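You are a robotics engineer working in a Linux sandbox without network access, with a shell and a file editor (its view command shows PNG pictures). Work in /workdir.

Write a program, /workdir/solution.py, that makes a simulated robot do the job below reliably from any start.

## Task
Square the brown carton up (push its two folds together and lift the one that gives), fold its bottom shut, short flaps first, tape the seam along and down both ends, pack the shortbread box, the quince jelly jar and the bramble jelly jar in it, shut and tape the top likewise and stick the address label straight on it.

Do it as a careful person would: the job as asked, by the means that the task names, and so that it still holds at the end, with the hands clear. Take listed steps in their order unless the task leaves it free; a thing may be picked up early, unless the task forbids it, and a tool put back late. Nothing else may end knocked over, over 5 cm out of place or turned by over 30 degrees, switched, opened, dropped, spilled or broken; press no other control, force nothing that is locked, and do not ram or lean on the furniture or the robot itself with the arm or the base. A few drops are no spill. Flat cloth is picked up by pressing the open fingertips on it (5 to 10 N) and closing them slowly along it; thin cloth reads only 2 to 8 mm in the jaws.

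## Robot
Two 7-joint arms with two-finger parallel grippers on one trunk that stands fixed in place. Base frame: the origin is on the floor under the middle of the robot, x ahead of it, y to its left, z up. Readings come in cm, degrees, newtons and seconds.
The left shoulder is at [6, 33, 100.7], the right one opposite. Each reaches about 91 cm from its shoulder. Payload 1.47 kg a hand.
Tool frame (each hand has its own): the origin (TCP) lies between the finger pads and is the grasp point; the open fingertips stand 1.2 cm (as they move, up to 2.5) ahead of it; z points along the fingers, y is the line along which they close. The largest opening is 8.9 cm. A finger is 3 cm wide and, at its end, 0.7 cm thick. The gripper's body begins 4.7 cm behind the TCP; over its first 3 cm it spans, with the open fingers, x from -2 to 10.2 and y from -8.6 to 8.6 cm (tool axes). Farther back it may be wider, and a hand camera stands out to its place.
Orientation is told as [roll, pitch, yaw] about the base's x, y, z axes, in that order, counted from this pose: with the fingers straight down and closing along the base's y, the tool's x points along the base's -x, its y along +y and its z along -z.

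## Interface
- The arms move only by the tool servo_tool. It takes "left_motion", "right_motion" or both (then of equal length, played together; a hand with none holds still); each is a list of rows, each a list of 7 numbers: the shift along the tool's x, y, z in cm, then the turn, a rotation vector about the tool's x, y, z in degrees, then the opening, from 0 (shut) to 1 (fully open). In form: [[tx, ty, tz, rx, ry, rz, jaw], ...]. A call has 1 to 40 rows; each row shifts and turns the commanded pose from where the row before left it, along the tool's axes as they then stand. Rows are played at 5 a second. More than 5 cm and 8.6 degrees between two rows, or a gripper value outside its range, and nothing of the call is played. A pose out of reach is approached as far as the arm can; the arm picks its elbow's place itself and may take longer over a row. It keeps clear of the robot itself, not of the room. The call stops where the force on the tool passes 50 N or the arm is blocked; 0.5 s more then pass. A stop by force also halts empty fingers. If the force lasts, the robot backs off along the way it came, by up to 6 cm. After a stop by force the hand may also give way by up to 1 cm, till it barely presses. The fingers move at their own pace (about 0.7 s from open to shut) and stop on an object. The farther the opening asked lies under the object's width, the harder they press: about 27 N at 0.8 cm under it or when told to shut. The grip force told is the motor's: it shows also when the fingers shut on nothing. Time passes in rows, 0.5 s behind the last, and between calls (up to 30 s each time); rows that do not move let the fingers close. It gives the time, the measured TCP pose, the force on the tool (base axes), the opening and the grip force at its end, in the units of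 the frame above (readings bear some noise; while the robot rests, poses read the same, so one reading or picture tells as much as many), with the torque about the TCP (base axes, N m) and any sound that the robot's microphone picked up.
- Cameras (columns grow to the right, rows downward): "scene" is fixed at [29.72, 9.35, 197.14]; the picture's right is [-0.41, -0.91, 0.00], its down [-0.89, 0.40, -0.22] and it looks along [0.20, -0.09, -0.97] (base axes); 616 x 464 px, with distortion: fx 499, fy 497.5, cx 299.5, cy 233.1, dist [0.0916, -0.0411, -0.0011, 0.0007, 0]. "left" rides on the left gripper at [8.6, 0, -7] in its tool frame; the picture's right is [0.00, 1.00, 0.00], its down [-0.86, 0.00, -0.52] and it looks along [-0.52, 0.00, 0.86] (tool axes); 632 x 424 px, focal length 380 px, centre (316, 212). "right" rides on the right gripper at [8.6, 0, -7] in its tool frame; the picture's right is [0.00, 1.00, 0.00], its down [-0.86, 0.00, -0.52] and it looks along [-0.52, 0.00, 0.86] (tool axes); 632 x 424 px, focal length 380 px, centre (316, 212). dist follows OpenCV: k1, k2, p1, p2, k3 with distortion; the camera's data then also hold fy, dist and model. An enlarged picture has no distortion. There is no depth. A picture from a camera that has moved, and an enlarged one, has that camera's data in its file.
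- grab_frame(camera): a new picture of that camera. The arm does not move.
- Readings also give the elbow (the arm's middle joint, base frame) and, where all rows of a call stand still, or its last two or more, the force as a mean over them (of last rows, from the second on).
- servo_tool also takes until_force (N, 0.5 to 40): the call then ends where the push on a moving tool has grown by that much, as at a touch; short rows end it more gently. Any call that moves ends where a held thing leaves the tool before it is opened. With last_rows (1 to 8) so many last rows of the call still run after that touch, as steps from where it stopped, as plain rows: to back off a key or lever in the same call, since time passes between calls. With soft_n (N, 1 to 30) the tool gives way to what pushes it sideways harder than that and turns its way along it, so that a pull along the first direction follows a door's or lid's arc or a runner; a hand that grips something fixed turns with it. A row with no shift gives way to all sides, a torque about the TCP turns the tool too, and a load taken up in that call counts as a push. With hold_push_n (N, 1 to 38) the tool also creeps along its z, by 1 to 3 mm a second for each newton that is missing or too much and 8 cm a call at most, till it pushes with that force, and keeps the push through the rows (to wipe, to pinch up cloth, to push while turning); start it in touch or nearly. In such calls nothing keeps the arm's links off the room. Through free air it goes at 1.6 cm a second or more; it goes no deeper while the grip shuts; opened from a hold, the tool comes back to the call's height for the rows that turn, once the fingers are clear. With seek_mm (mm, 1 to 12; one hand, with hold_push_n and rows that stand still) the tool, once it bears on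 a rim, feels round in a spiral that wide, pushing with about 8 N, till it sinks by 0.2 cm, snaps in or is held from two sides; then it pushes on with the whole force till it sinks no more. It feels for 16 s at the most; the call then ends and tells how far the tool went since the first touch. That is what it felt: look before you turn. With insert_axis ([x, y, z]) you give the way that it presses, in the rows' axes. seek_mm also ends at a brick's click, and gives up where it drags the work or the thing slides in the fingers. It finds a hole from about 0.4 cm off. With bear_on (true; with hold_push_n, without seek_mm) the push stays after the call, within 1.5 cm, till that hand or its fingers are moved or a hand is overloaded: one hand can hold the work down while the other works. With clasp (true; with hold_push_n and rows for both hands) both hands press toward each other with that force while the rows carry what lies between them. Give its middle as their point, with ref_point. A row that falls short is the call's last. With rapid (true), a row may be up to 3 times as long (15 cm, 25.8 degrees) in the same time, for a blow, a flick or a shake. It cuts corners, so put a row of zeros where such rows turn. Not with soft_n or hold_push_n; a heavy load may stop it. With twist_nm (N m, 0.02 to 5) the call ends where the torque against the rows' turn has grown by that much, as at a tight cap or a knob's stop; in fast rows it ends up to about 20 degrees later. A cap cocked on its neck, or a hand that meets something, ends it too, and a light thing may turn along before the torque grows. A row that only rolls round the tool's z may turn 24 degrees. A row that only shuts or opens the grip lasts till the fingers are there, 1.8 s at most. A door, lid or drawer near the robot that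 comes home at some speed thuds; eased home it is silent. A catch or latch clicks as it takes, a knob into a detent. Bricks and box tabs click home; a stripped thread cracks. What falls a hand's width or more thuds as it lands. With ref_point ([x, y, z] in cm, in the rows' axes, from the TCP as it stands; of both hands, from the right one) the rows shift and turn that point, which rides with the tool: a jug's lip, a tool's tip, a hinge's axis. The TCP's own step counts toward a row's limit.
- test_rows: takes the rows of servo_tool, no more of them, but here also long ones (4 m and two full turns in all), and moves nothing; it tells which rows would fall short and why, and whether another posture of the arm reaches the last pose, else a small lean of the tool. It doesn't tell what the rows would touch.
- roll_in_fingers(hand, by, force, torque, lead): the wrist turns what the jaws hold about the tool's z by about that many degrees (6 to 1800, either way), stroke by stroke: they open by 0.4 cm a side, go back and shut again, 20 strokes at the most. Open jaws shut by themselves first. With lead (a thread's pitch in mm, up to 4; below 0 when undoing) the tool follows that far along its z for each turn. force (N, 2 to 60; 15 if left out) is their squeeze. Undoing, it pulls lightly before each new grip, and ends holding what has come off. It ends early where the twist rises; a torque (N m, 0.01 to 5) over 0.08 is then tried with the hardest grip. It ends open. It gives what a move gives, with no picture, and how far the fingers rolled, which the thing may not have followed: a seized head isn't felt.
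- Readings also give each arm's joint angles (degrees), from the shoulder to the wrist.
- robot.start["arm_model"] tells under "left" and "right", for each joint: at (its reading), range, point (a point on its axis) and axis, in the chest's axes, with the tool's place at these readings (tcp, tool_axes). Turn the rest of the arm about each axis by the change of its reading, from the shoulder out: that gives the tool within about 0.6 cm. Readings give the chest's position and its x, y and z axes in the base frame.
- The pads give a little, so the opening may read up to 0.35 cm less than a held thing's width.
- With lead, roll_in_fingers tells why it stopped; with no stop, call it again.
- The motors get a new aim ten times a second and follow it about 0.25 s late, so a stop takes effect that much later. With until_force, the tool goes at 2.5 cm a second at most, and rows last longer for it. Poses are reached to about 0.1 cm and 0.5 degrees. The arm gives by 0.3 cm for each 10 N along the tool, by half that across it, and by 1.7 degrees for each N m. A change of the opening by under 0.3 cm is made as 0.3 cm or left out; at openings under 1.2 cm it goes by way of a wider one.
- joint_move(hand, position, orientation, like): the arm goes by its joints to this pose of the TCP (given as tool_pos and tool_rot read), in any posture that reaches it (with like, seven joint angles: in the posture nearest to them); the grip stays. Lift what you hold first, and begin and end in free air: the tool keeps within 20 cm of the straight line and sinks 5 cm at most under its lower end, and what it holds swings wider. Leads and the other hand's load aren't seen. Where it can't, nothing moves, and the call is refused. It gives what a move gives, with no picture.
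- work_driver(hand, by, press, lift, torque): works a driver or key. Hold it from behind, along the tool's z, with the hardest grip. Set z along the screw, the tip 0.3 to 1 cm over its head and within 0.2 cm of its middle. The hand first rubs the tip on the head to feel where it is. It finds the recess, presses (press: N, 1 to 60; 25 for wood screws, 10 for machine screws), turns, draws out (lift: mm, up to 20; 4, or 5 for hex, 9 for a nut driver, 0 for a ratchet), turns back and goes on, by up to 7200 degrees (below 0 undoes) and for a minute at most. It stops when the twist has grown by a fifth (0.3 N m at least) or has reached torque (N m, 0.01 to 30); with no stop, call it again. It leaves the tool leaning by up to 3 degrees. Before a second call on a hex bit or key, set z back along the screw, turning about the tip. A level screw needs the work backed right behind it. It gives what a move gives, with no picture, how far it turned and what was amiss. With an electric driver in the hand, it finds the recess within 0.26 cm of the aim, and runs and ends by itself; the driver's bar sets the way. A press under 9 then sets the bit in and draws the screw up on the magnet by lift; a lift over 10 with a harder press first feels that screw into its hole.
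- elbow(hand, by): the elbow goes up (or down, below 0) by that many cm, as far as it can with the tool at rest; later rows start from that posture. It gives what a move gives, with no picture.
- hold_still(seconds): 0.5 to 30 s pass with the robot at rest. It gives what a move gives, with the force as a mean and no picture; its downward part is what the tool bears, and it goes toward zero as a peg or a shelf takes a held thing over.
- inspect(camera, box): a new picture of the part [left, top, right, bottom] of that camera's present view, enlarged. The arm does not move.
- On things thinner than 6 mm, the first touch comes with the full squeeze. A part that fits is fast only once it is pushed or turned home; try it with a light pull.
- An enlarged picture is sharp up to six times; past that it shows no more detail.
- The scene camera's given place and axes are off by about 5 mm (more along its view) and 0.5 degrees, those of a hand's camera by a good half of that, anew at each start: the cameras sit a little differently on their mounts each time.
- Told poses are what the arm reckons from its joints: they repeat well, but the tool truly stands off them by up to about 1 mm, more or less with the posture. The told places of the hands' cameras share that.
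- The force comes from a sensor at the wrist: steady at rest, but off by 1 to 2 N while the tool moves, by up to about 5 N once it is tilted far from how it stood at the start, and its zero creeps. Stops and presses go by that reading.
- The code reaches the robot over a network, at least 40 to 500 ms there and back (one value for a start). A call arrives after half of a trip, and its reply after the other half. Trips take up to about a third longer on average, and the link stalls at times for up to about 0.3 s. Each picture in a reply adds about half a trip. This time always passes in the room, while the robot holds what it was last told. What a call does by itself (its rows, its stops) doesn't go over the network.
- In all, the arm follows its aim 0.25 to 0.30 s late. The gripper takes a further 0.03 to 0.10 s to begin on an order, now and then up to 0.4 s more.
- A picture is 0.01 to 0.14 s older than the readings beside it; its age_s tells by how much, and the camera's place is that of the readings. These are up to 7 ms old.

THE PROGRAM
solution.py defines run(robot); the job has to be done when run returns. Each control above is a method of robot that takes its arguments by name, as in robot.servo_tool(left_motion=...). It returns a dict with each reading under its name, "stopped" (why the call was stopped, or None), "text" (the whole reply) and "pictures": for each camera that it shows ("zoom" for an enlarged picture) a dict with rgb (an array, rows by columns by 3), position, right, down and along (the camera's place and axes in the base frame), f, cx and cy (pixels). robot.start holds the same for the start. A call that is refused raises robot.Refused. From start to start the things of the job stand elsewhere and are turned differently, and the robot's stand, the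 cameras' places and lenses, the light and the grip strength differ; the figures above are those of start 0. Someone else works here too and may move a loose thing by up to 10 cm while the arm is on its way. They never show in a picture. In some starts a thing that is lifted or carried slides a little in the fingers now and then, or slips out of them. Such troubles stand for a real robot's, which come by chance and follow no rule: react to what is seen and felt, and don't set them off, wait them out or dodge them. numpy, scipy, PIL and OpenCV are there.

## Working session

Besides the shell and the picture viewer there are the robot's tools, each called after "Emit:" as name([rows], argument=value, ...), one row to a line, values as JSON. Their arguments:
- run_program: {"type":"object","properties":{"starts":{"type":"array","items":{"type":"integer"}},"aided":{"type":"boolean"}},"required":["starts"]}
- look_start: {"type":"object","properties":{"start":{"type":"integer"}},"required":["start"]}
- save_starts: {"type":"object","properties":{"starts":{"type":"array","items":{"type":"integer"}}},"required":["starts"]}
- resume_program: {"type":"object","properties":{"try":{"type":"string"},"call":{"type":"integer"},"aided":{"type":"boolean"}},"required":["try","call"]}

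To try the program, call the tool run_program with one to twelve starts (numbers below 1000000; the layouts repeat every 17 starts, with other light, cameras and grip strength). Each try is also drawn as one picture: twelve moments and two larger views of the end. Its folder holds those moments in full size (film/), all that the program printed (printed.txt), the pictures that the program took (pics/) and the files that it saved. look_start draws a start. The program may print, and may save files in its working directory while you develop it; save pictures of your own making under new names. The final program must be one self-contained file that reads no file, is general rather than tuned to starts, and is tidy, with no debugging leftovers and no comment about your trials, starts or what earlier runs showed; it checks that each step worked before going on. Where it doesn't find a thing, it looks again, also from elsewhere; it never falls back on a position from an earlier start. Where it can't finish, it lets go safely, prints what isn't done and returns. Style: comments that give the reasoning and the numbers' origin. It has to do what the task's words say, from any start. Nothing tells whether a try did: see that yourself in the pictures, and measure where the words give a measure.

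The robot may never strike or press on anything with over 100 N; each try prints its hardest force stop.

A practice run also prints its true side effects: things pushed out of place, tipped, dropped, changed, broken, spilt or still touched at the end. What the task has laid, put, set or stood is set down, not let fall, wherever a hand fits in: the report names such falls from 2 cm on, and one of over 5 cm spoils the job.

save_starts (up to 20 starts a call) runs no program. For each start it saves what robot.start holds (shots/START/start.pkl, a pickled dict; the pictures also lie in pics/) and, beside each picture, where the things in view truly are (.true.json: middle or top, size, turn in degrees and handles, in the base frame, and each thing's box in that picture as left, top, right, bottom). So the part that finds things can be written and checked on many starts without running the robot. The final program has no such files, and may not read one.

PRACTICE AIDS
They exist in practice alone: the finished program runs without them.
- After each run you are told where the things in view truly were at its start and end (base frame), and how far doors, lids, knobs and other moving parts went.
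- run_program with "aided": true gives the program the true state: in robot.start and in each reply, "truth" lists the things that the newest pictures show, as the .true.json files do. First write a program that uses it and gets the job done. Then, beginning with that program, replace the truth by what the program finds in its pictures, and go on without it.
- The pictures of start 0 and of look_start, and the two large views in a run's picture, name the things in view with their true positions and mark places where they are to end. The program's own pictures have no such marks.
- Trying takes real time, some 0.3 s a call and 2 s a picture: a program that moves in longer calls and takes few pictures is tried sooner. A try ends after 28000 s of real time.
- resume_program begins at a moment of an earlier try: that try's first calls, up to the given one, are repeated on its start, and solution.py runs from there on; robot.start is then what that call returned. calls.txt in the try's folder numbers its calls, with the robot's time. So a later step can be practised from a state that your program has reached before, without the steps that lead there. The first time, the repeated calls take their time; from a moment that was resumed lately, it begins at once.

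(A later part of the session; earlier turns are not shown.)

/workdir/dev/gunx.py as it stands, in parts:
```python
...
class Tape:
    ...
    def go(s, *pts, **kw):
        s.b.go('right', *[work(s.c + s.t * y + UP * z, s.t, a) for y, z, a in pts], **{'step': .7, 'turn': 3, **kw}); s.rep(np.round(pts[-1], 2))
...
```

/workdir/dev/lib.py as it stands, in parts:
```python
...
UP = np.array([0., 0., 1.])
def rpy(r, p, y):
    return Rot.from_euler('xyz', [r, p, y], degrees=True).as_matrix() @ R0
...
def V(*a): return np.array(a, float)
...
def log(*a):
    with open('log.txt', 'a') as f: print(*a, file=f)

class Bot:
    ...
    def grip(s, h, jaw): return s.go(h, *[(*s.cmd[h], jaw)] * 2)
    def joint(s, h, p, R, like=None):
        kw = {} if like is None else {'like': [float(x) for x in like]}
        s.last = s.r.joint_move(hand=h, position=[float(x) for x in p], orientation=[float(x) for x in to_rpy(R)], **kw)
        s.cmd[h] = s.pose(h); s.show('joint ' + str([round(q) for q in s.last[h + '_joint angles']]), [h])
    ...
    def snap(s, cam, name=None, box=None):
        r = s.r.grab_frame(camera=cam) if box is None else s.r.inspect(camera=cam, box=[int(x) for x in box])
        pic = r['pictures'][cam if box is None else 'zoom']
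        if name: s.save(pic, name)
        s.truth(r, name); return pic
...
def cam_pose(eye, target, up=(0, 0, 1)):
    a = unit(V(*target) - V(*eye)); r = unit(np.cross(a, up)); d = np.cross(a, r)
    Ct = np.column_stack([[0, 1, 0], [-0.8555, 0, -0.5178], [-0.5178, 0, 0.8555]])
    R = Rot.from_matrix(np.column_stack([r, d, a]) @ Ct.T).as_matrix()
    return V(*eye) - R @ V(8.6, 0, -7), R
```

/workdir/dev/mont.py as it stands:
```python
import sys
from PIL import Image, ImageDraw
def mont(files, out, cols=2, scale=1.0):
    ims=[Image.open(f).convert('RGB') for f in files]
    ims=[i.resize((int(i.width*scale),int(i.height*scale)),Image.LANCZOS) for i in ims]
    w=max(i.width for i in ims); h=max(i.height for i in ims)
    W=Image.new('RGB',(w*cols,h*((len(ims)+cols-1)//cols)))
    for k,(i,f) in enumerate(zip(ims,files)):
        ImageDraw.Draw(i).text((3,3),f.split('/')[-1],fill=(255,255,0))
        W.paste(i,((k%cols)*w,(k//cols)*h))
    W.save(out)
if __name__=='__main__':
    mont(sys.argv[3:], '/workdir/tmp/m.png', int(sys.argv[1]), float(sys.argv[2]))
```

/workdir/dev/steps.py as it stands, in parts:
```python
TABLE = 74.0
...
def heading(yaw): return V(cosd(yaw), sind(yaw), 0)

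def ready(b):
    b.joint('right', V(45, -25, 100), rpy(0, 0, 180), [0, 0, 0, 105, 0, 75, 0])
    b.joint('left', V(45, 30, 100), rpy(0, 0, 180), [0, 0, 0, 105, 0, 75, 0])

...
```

View /workdir/tmp/m.png

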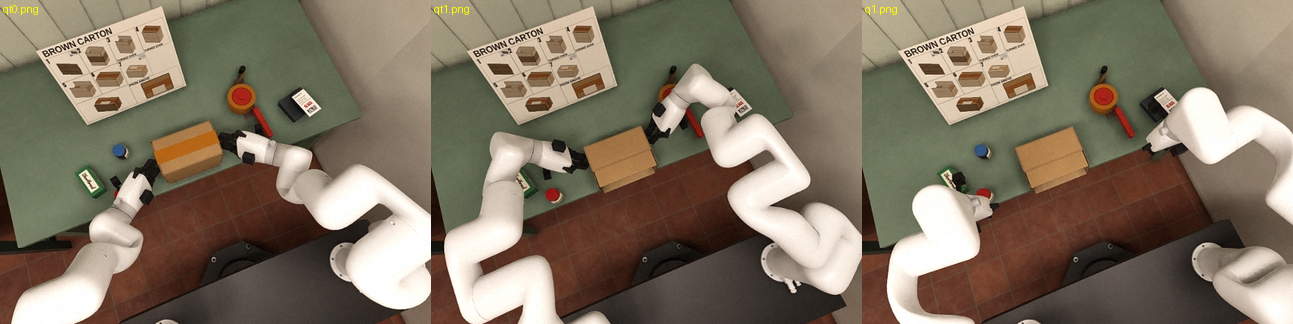

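```bash
cd /workdir/dev
cat > e30.py <<'E'
def run(robot):
    b = Bot(robot); b.joints = True; b.snap('scene')
    for k in b.T:
        if any(w in k for w in ('jar', 'short', 'label', 'inside')): log(b.T[k])
    b.go('left', (V(50, 15, 105), rpy(0, 0, 180), .6))
    b.go('right', cam_pose(V(54, -22, 111), V(54, 15, 111), (1, 0, 0))); b.snap('right', 'side')
    ready(b)
    b.go('left', cam_pose(V(46, 36, 92), V(62, 33, 77))); b.snap('left', 'goods')
    b.go('right', cam_pose(V(47, -50, 90), V(63, -43, 80))); b.snap('right', 'label')
    b.go('right', cam_pose(V(58, -44, 104), V(63, -43, 81), (1, 0, 0))); b.snap('right', 'label2')
E
./mk steps.py gunx.py e30.py
```

```text
(no output)
```

Emit:
resume_program(try="047_start17", call=187, aided=true)

```text
start 17: the program ran to its end; ended at 377 s after 12 calls; force stops 0; side effects: none; picture: runs/048_start17/film.png
truly, at the start (base frame, cm): brown carton middle [69.4, 10.8, 74.2], turned -93.0 degrees; shortbread box middle [64.6, 41.2, 76.2], turned -163.0 degrees; brown carton inside top [65.5, 11.0, 80.3], turned -93.0 degrees; quince jelly jar middle [55.6, 31.9, 77.0], turned -65.0 degrees; bramble jelly jar middle [71.6, 27.9, 77.0], turned -4.0 degrees; address label middle [62.9, -43.2, 81.5], turned -75.0 degrees; brown carton right bottom flap middle [61.4, -5.4, 74.4], turned to -0.0 degrees (shut 90.0, open 0.0); brown carton back bottom flap middle [61.3, -0.9, 75.0], turned to 0.0 degrees (shut 90.0, open 0.0); brown carton left bottom flap middle [62.4, 15.6, 74.8], turned to 0.0 degrees (shut 90.0, open 0.0); brown carton front bottom flap middle [61.8, 11.1, 74.2], turned to 0.0 degrees (shut 90.0, open 0.0); brown carton back wall middle [68.9, -1.2, 75.0],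 turned to 178.0 degrees (shut 90.0, open 0.0); brown carton left wall middle [69.6, 15.3, 74.8], turned to 2.0 degrees (shut 90.0, open 0.0); red tape gun middle [71.9, -23.8, 76.9], turned 5.0 degrees; brown carton back top flap middle [76.5, -1.5, 75.0], turned to 0.0 degrees (shut 90.0, open 0.0); brown carton left top flap middle [76.9, 15.0, 74.8], turned to 0.0 degrees (shut 90.0, open 0.0)
truly, at the end (base frame, cm): brown carton middle [66.8, 4.9, 78.7], turned -90.0 degrees; shortbread box middle [64.6, 41.2, 76.2], turned -163.0 degrees; brown carton inside top [60.6, 4.9, 74.8], turned -90.0 degrees; quince jelly jar middle [55.6, 31.9, 77.0], turned -65.0 degrees; bramble jelly jar middle [71.6, 27.9, 77.0], turned -4.0 degrees; address label middle [62.9, -43.2, 81.5], turned -75.0 degrees; label stand middle [65.5, -42.5, 77.7], turned -75.0 degrees; brown carton left wall middle [60.6, 15.6, 78.7], turned to 89.7 degrees (shut 90.0, open 0.0); brown carton left top flap middle [60.6, 15.6, 86.0], turned to -0.0 degrees (shut 90.0, open 0.0); brown carton left bottom flap middle [60.6, 12.5, 74.6], turned to 89.9 degrees (shut 90.0, open 0.0); brown carton back wall middle [54.4, 4.9, 78.7], turned to 90.3 degrees (shut 90.0, open 0.0); brown carton back top flap middle [54.5, 4.9, 86.4], turned to 1.3 degrees (shut 90.0, open 0.0); red tape gun middle [71.7, -23.8, 76.9], turned 5.0 degrees; brown carton back bottom flap middle [57.5, 4.9, 74.2], turned to 90.2 degrees (shut 90.0, open 0.0); brown carton front bottom flap middle [63.7, 4.9, 74.2], turned to 90.3 degrees (shut 90.0, open 0.0); brown carton front top flap middle [66.8, 4.9, 86.4], turned to 0.3 degrees (shut 90.0, open 0.0)
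truly, parts that move: brown carton right bottom flap turns from 90 (shut) to 0 (open) degrees: -0 at the start, -0 to -0 on the way, -0 at the end; brown carton back bottom flap turns from 90 (shut) to 0 (open) degrees: 0 at the start, 0 to 90.2 on the way, 90.2 at the end; brown carton left bottom flap turns from 90 (shut) to 0 (open) degrees: 0 at the start, 0 to 89.9 on the way, 89.9 at the end; brown carton front bottom flap turns from 90 (shut) to 0 (open) degrees: 0 at the start, 0 to 90.3 on the way, 90.3 at the end; brown carton back wall turns from 90 (shut) to 0 (open) degrees: 178 at the start, 90.3 to 178 on the way, 90.3 at the end; brown carton left wall turns from 90 (shut) to 0 (open) degrees: 2 at the start, 2 to 89.7 on the way, 89.7 at the end; brown carton back top flap turns from 90 (shut) to 0 (open) degrees: 0 at the start, 0 to 1.3 on the way, 1.3 at the end; brown carton left top flap turns from 90 (shut) to 0 (open) degrees: 0 at the start, 0 to 0 on the way, -0 at the end
```

```bash
cd /workdir; d=runs/$(ls runs | tail -1); grep '^{' $d/log.txt; cd $d; python3 ../../dev/mont.py 2 1 side.png goods.png label.png label2.png
```

```text
{'name': 'shortbread box', 'centre': [64.6, 41.2, 76.2], 'size': [11.0, 5.0, 4.5], 'yaw': -163.0, 'tilt': 0, 'foot_top_z': [74.0, 78.5]}
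{'name': 'brown carton inside', 'top': [60.6, 4.9, 74.8], 'size': [19.8, 10.8], 'yaw': -90.0}
{'name': 'quince jelly jar', 'centre': [55.6, 31.9, 77.0], 'size': [5.2, 5.2, 6.0], 'yaw': -65.0, 'tilt': 0, 'foot_top_z': [74.0, 80.0]}
{'name': 'bramble jelly jar', 'centre': [71.6, 27.9, 77.0], 'size': [5.2, 5.2, 6.0], 'yaw': -4.0, 'tilt': 0, 'foot_top_z': [74.0, 80.0]}
{'name': 'address label', 'centre': [62.9, -43.2, 81.5], 'size': [5.6, 10.0, 0.0], 'yaw': -75.0, 'tilt': 0, 'foot_top_z': [81.4, 81.6]}
{'name': 'label stand', 'centre': [65.5, -42.5, 77.7], 'size': [11.0, 10.0, 7.5], 'yaw': -75.0, 'tilt': 0, 'foot_top_z': [74.0, 81.5]}
```

View /workdir/tmp/m.png

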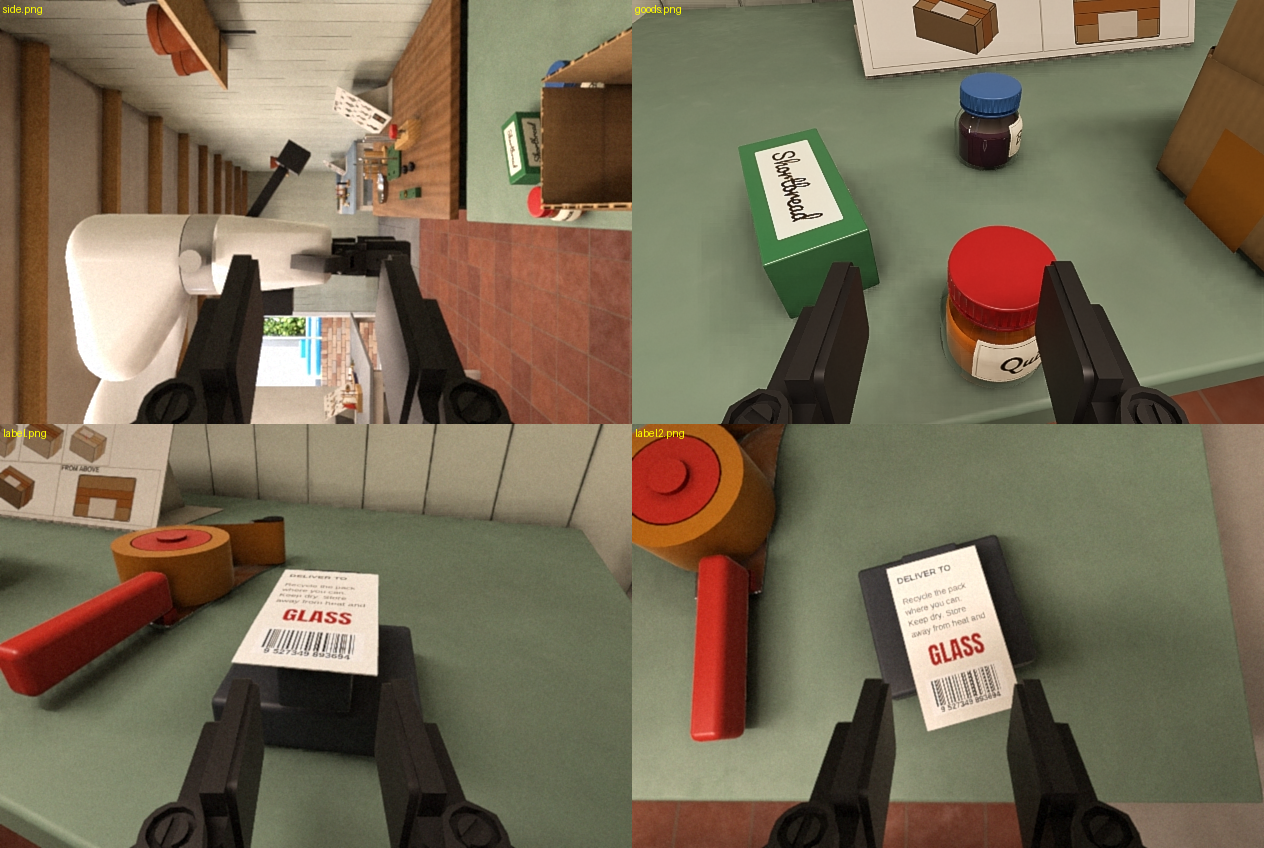

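```bash
cd /workdir; python3 - <<'E'
import json,glob
for s in range(17):
    f=glob.glob(f'shots/{s}/pics/*scene*.true.json')[0]; T=json.load(open(f))
    T=T if isinstance(T,list) else T.get('things',T)
    d={t['name']:t for t in T}
    g=lambda n:(f"{d[n]['centre'][0]:.0f},{d[n]['centre'][1]:.0f},{d[n]['yaw']:.0f}" if n in d else '-')
    print(s,'gun',g('red tape gun'),'| carton',g('brown carton'),'| box',g('shortbread box'),'| q',g('quince jelly jar'),'| b',g('bramble jelly jar'),'| label',g('address label'),'| leaf',g('leaflet'))
E
ls runs/002_start0 runs/003_start0 | tr '\n' ' '; python3 dev/mont.py 2 1 runs/002_start0/card1.png runs/003_start0/card.png
```

```text
0 gun 72,-24,5 | carton 69,11,-93 | box 65,41,-163 | q 56,32,-65 | b 72,28,-4 | label 63,-43,-75 | leaf -
1 gun 72,-19,5 | carton 62,18,-82 | box 66,47,8 | q 61,37,139 | b 78,29,150 | label 62,-36,-78 | leaf -
2 gun - | carton 60,10,-94 | box 62,32,-88 | q 71,39,-37 | b 72,26,85 | label 66,-41,-65 | leaf -
3 gun 72,-24,5 | carton 66,7,-107 | box 72,39,94 | q 65,28,-107 | b 76,28,-69 | label 66,-38,-100 | leaf -
4 gun 72,-24,5 | carton 61,10,-94 | box 66,32,108 | q 80,28,-91 | b 63,46,30 | label 71,-41,-74 | leaf -
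5 gun - | carton 65,-18,-130 | box 69,6,-119 | q 58,2,-50 | b 58,17,-154 | label 65,-69,-94 | leaf -
6 gun - | carton - | box 75,32,-120 | q 60,22,-177 | b 71,20,42 | label 70,-46,-116 | leaf -
7 gun 72,-14,5 | carton 62,20,-75 | box 75,40,-26 | q 63,39,-6 | b 58,56,-175 | label 67,-32,-125 | leaf -
8 gun 72,-24,5 | carton 62,8,-78 | box 76,34,-95 | q 65,44,23 | b 60,25,85 | label 61,-40,-83 | leaf -
9 gun 72,-24,5 | carton 63,9,-84 | box 76,30,-141 | q 64,24,-90 | b 61,38,-154 | label 65,-40,-126 | leaf -
10 gun 72,-19,5 | carton 70,13,-93 | box 74,40,44 | q 72,30,78 | b 60,47,139 | label 73,-37,-77 | leaf -
11 gun 72,-24,5 | carton 63,10,-78 | box 76,28,-73 | q 62,31,-106 | b 61,40,42 | label 59,-42,-114 | leaf -
12 gun - | carton - | box 80,31,-96 | q 65,27,-2 | b 60,41,84 | label 77,-40,-84 | leaf -
13 gun 72,-19,5 | carton 69,16,-103 | box 78,36,115 | q 64,36,1 | b 57,52,-129 | label 61,-36,-59 | leaf -
14 gun - | carton 63,-3,-96 | box 78,17,78 | q 59,18,-88 | b 56,30,97 | label 73,-49,-88 | leaf -
15 gun 72,-14,5 | carton 69,20,-120 | box 74,41,155 | q 59,42,-111 | b 64,54,61 | label 74,-30,-111 | leaf -
16 gun 72,-44,5 | carton 64,-15,-119 | box 65,15,-12 | q 68,5,-150 | b 70,27,-109 | label 60,-61,-87 | leaf -
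runs/002_start0: c0.json c0.png c1.json c1.png calls.txt card.json card.png card1.json card1.png film film.png g0.json g0.png g1.json g1.png g2.json g2.png g3.json g3.png gun.json gun.png l0.json l0.png l1.json l1.png pics printed.txt sc1.json sc1.png solution.py  runs/003_start0: c0.json c0.png calls.txt card.json card.png film film.png g0.json g0.png g1.json g1.png g1z.json g1z.png g2.json g2.png g3.json g3.png g3z.json g3z.png l0.json l0.png l1.json l1.png pics printed.txt solution.py 
```

View /workdir/tmp/m.png

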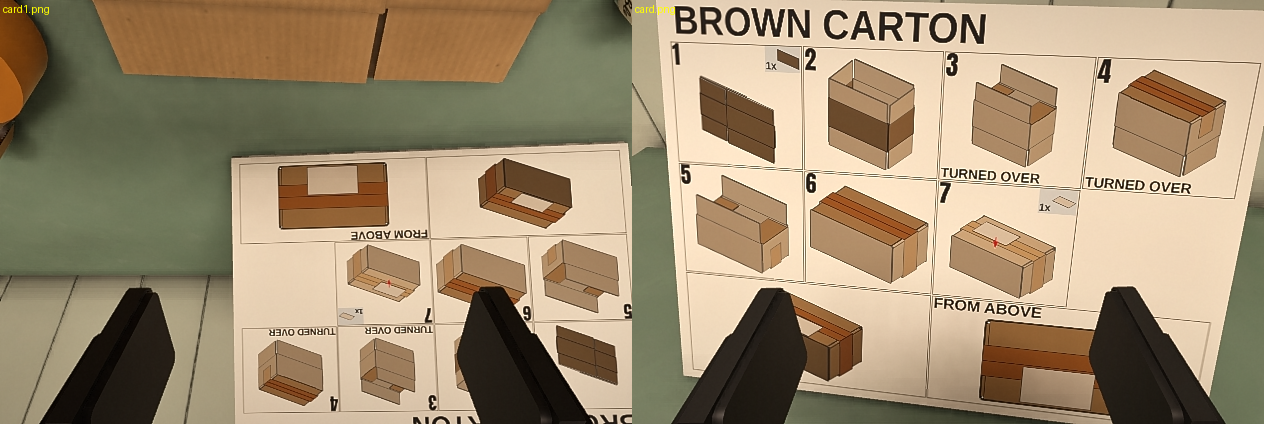

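```bash
cd /workdir; python3 dev/mont.py 4 .55 $(for s in 1 2 3 5 6 7 9 12 13 14 15 16; do ls shots/$s/pics/*scene.png; done); python3 - <<'E'
import json,glob
S={}
for s in range(17):
    f=glob.glob(f'shots/{s}/pics/*scene*.true.json')[0]; T=json.load(open(f))
    T=T if isinstance(T,list) else T.get('things',T)
    for t in T: S.setdefault(t['name'],set()).add((tuple(t.get('size',())),tuple(t.get('foot_top_z',()))))
    c=json.load(open(f.replace('.true',''))); print(s, [round(x) for x in c['position']], round(c['f']), end=' | ')
for k,v in S.items():
    if len(v)>1 or 'flap' not in k: print(k,v)
E
```

```text
0 [30, 9, 197] 499 | 1 [45, -56, 181] 392 | 2 [40, -27, 178] 357 | 3 [33, 26, 195] 579 | 4 [53, 38, 184] 319 | 5 [43, -15, 187] 406 | 6 [38, 8, 198] 503 | 7 [32, 36, 181] 391 | 8 [42, 16, 184] 417 | 9 [23, 0, 178] 477 | 10 [43, 18, 187] 330 | 11 [39, 17, 189] 463 | 12 [36, 30, 196] 381 | 13 [41, 37, 190] 327 | 14 [36, -8, 186] 483 | 15 [36, 16, 185] 421 | 16 [35, -11, 184] 420 | brown carton {((21.0, 9.1, 0.4), (74.0, 74.3))}
shortbread box {((11.0, 5.0, 4.5), (74.0, 78.5))}
brown carton inside {((19.8, 10.8), ())}
quince jelly jar {((5.2, 5.2, 6.0), (74.0, 80.0))}
bramble jelly jar {((5.2, 5.2, 6.0), (74.0, 80.0))}
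address label {((5.6, 10.0, 0.0), (81.4, 81.6))}
brown carton back wall {((), ())}
red tape gun {((30.7, 12.5, 5.8), (74.0, 79.8))}
label stand {((11.0, 10.0, 7.5), (74.0, 81.5))}
brown carton left wall {((), ())}
brown carton right wall {((), ())}
```

View /workdir/tmp/m.png

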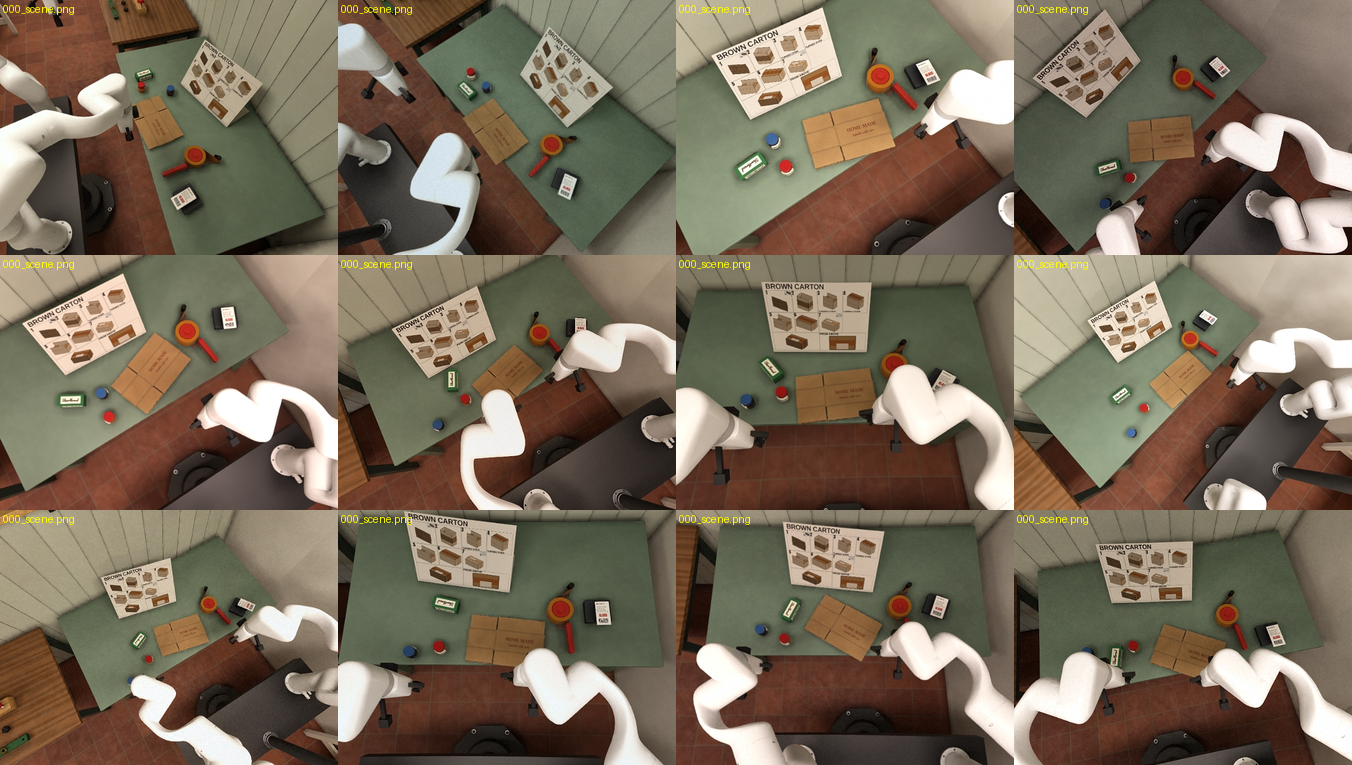

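```bash
cd /workdir/dev; cat >> steps.py <<'E'

def pack_one(b, name, top, yaw, width, rise, c, cyaw, x, y, hyaw, height):
    h = 'left'; R = rpy(0, 0, yaw); p = top + UP * rise; j = min(1, (width + 2.4) / 8.88)
    b.holding = False
    b.go(h, (V(*p[:2], 97), R, j), (p + UP * 5, R)); b.go(h, (p, R), step=1.5); b.grip(h, (width - 1.2) / 8.88)
    b.holding = True
    b.go(h, (p + UP * 3, R), (V(*p[:2], TABLE + 18 + height + rise), R), step=2.5)
    e = heading(cyaw); far = np.cross(UP, e); Q = rpy(0, 0, cyaw + 90 + hyaw)
    at = lambda x, z: (c + far * x + e * y + UP * (z + height + rise), Q)
    b.go(h, (at(0, 18)[0], rpy(0, 0, (yaw % 360 + cyaw + 90 + hyaw) / 2)), at(x * .4, 18), turn=6); b.snap('scene')
    b.go(h, at(x * .4, 11), at(x, 8.5), at(x, 1.5), step=1.5, until_force=5)
    b.go(h, at(x, -.2), step=.4, until_force=3); b.snap('scene', name)
    b.holding = False
    b.grip(h, (width + .9) / 8.88); b.go(h, at(x, 11), step=2); b.snap('scene')
    log(b.T[name]['centre'], b.T[name]['tilt'], b.T[name]['yaw'])
E
cat > e31.py <<'E'
def run(robot):
    b = Bot(robot); b.joints = True; b.snap('scene')
    c = V(60.6, 4.9, TABLE)
    pack_one(b, 'shortbread box', V(64.6, 41.2, 78.5), 197, 5, .8, c, -90, 0, 3.1, 180, 4.5)
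    pack_one(b, 'bramble jelly jar', V(71.6, 27.9, 80), 180, 4.8, .3, c, -90, 2.9, -2.9, 180, 6)
    pack_one(b, 'quince jelly jar', V(55.6, 31.9, 80), 170, 4.8, .3, c, -90, -2.9, -2.9, 5, 6)
    b.joint('left', V(45, 30, 100), rpy(0, 0, 180), [0, 0, 0, 105, 0, 75, 0])
    b.snap('scene', 'packed', (210, 150, 380, 300))
E
./mk steps.py gunx.py e31.py
```

```text
(no output)
```

Emit:
resume_program(try="047_start17", call=187, aided=true)

```text
start 17: the program ran to its end; ended at 438 s after 39 calls; force stops 0; side effects: none; picture: runs/049_start17/film.png
truly, at the start (base frame, cm): brown carton middle [69.4, 10.8, 74.2], turned -93.0 degrees; shortbread box middle [64.6, 41.2, 76.2], turned -163.0 degrees; brown carton inside top [65.5, 11.0, 80.3], turned -93.0 degrees; quince jelly jar middle [55.6, 31.9, 77.0], turned -65.0 degrees; bramble jelly jar middle [71.6, 27.9, 77.0], turned -4.0 degrees; address label middle [62.9, -43.2, 81.5], turned -75.0 degrees; brown carton right bottom flap middle [61.4, -5.4, 74.4], turned to -0.0 degrees (shut 90.0, open 0.0); brown carton back bottom flap middle [61.3, -0.9, 75.0], turned to 0.0 degrees (shut 90.0, open 0.0); brown carton left bottom flap middle [62.4, 15.6, 74.8], turned to 0.0 degrees (shut 90.0, open 0.0); brown carton front bottom flap middle [61.8, 11.1, 74.2], turned to 0.0 degrees (shut 90.0, open 0.0); brown carton back wall middle [68.9, -1.2, 75.0], turned to 178.0 degrees (shut 90.0, open 0.0); brown carton left wall middle [69.6, 15.3, 74.8], turned to 2.0 degrees (shut 90.0, open 0.0); red tape gun middle [71.9, -23.8, 76.9], turned 5.0 degrees; brown carton back top flap middle [76.5, -1.5, 75.0], turned to 0.0 degrees (shut 90.0, open 0.0); brown carton left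 top flap middle [76.9, 15.0, 74.8], turned to 0.0 degrees (shut 90.0, open 0.0)
truly, at the end (base frame, cm): brown carton middle [66.8, 4.6, 78.7], turned -90.0 degrees; shortbread box middle [60.6, 1.6, 76.8], turned -179.0 degrees; quince jelly jar middle [57.9, 6.8, 77.5], turned 129.0 degrees; bramble jelly jar middle [63.4, 7.3, 77.5], turned -4.0 degrees; address label middle [62.9, -43.2, 81.5], turned -75.0 degrees; brown carton left top flap middle [60.6, 15.4, 86.0], turned to -1.5 degrees (shut 90.0, open 0.0); brown carton right top flap middle [60.6, -6.2, 86.0], turned to -1.5 degrees (shut 90.0, open 0.0); brown carton left wall middle [60.6, 15.3, 78.7], turned to 89.7 degrees (shut 90.0, open 0.0); brown carton back top flap middle [54.5, 4.6, 86.4], turned to 1.2 degrees (shut 90.0, open 0.0); brown carton right wall middle [60.6, -6.1, 78.7], turned to 89.7 degrees (shut 90.0, open 0.0); brown carton back wall middle [54.4, 4.6, 78.7], turned to 90.3 degrees (shut 90.0, open 0.0); brown carton left bottom flap middle [60.6, 12.2, 74.6], turned to 89.8 degrees (shut 90.0, open 0.0); label stand middle [65.5, -42.5, 77.7], turned -75.0 degrees; brown carton front top flap middle [66.8, 4.6, 86.4], turned to 0.3 degrees (shut 90.0, open 0.0); brown carton right bottom flap middle [60.6, -3.0, 74.6], turned to 89.8 degrees (shut 90.0, open 0.0); red tape gun middle [71.7, -23.8, 76.9], turned 5.0 degrees
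truly, parts that move: brown carton right bottom flap turns from 90 (shut) to 0 (open) degrees: -0 at the start, -0 to 89.9 on the way, 89.8 at the end; brown carton back bottom flap turns from 90 (shut) to 0 (open) degrees: 0 at the start, 0 to 90.2 on the way, 90.2 at the end; brown carton left bottom flap turns from 90 (shut) to 0 (open) degrees: 0 at the start, 0 to 89.9 on the way, 89.8 at the end; brown carton front bottom flap turns from 90 (shut) to 0 (open) degrees: 0 at the start, 0 to 90.3 on the way, 90.2 at the end; brown carton back wall turns from 90 (shut) to 0 (open) degrees: 178 at the start, 90.3 to 178 on the way, 90.3 at the end; brown carton left wall turns from 90 (shut) to 0 (open) degrees: 2 at the start, 2 to 89.7 on the way, 89.7 at the end; brown carton back top flap turns from 90 (shut) to 0 (open) degrees: 0 at the start, 0 to 1.4 on the way, 1.2 at the end; brown carton left top flap turns from 90 (shut) to 0 (open) degrees: 0 at the start, -1.5 to 0 on the way, -1.5 at the end
```

```bash
cd /workdir; dev/pr | cut -c1-150; cd runs/$(ls runs | tail -1); tail -1 calls.txt; rm /workdir/tmp/m.png; python3 ../../dev/mont.py 2 .9 short*.png bram*.png quin*.png packed.png
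```

```text
   T  66.8 4.9 78.7 -90.0 90 lbf=90 lw=90
[360]  L 64.6,41.2,84.2 F -0,-0,0 w7.4 r 0,-0,-163 j -3,31,-6,96,4,54,6
[361]  L 64.5,41.2,79.2 F -0,-1,0 w7.4 r 0,-0,-163 j -3,36,-6,98,5,47,6
[363]  L 64.5,41.2,79.2 F -0,-0,1 w4.9 r 0,-0,-163 j -3,35,-6,98,5,47,6
[365]  L 64.5,41.2,97.2 F -0,-1,-2 w4.9 r 0,-0,-163 j -3,24,-7,85,3,72,7
[368]  L 60.5,1.8,97.2 F -0,-0,-1 w4.9 r 0,0,180 j 25,32,7,72,-4,76,32
   T  66.8 4.9 78.7 -90.0 90 bbf=90 fbf=90 lw=90 rbf=90
[376]  L 60.5,1.9,80.7 F -0,-1,-1 w4.9 r 0,-0,180 j 25,41,6,86,-5,54,32
[377]  L 60.6,1.9,80.0 F 0,-1,0 w4.9 r 0,-0,-180 j 25,41,6,86,-4,53,32 stopped in row 4 (left hand): the force on the tool changed by as much as was a
   T shortbread box bbf=90 lbf=90 rbf=90
[379]  L 60.5,1.9,79.9 F 0,-0,0 w5.8 r 0,-0,-180 j 25,41,6,86,-4,53,32
[381]  L 60.6,1.7,90.4 F -0,-1,0 w5.8 r -0,0,-180 j 25,34,6,80,-4,66,32
   T  66.8 4.6 78.7 -90.0 90 bbf=90 fbf=90 lbf=90 lw=90 rbf=90
[60.6, 1.6, 76.8] 5 180.0
[385]  L 71.6,27.8,85.5 F -0,-1,-0 w7.2 r -0,0,-180 j 4,44,1,72,-1,64,5
[387]  L 71.5,27.9,80.5 F -0,-1,1 w7.2 r -0,0,-180 j 4,47,1,75,-1,58,5
[390]  L 71.5,27.8,80.5 F -1,0,2 w4.4 r -0,0,-180 j 4,47,1,75,-1,58,5
[392]  L 71.5,27.8,98.4 F 0,-1,-1 w4.4 r -0,0,-180 j 4,41,1,55,-1,84,5
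[394]  L 61.7,7.6,98.3 F -0,-1,-2 w4.4 r -0,0,-180 j 21,28,6,76,-3,76,26
   T  66.8 4.6 78.7 -90.0 90 bbf=90 fbf=90 lbf=90 lw=90
[402]  L 63.4,7.7,81.8 F -0,-1,-2 w4.4 r -0,0,-180 j 20,40,5,86,-4,55,26
[404]  L 63.4,7.8,81.2 F -0,-1,-1 w4.4 r -0,0,-180 j 20,40,5,86,-4,54,26 stopped in row 4 (left hand): the force on the tool changed by as much as was
   T bramble jelly jar 66.8 4.6 78.7 -90.0 90 bbf=90 fbf=90 lbf=90 lw=90 rbf=90
[405]  L 63.4,7.7,81.3 F 0,-2,1 w5.8 r -0,0,-180 j 20,40,5,86,-4,54,26
[407]  L 63.5,7.8,91.2 F -0,-1,-0 w5.8 r -0,-0,-180 j 20,34,5,79,-3,67,26
   T  66.8 4.6 78.7 -90.0 90 bbf=90 fbf=90 lbf=90 lw=90
[63.4, 7.3, 77.5] 6 -4.0
[410]  L 55.7,31.9,85.2 F -0,-1,0 w7.2 r 0,-0,170 j 2,14,-1,120,0,46,-9
[412]  L 55.7,31.9,80.3 F 0,-1,0 w7.2 r 0,0,170 j 2,19,-0,122,0,39,-9
[414]  L 55.7,31.9,80.3 F -0,0,3 w4.4 r 0,0,170 j 2,19,-0,122,0,39,-9
[416]  L 55.7,31.9,98.3 F -0,-1,-2 w4.4 r 0,0,170 j 2,5,-0,109,0,67,-9
[422]  L 59.5,7.8,98.2 F -0,-1,-2 w4.4 r -0,0,5 j 3,26,29,83,-12,74,-142
   T  66.8 4.6 78.7 -90.0 90 bbf=90 fbf=90 lbf=90 lw=90 rbf=90
[430]  L 57.8,7.8,84.6 F -0,-1,0 w4.4 r -0,0,5 j 3,30,27,100,-16,54,-138 stopped in row 12 (left hand): the force on the tool changed by as much as wa
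[431]  L 57.8,7.8,84.6 F -0,-1,-1 w4.4 r -0,0,5 j 3,30,27,100,-16,54,-138 stopped in row 2 (left hand): the force on the tool changed by as much as wa
   T quince jelly jar 66.8 4.6 78.7 -90.0 90 rbf=90
[432]  L 57.8,7.8,84.6 F 0,-1,0 w5.7 r -0,0,5 j 3,30,27,100,-16,54,-138
[434]  L 57.6,7.8,91.3 F -0,-0,-0 w5.7 r -0,0,5 j 2,25,29,96,-13,62,-140
   T  66.8 4.6 78.7 -90.0 90 rbf=90
[57.9, 6.8, 77.5] 4 129.0
[438] joint [4, -16, 0, 128, 0, 68, 5] L 45.0,30.0,100.0 F -0,-1,0 w5.7 r -0,0,-180 j 4,-16,0,128,0,68,5
   T packed 66.8 4.6 78.7 -90.0 90 lbf=90 lw=90 rbf=90
226 438.2 s inspect
```

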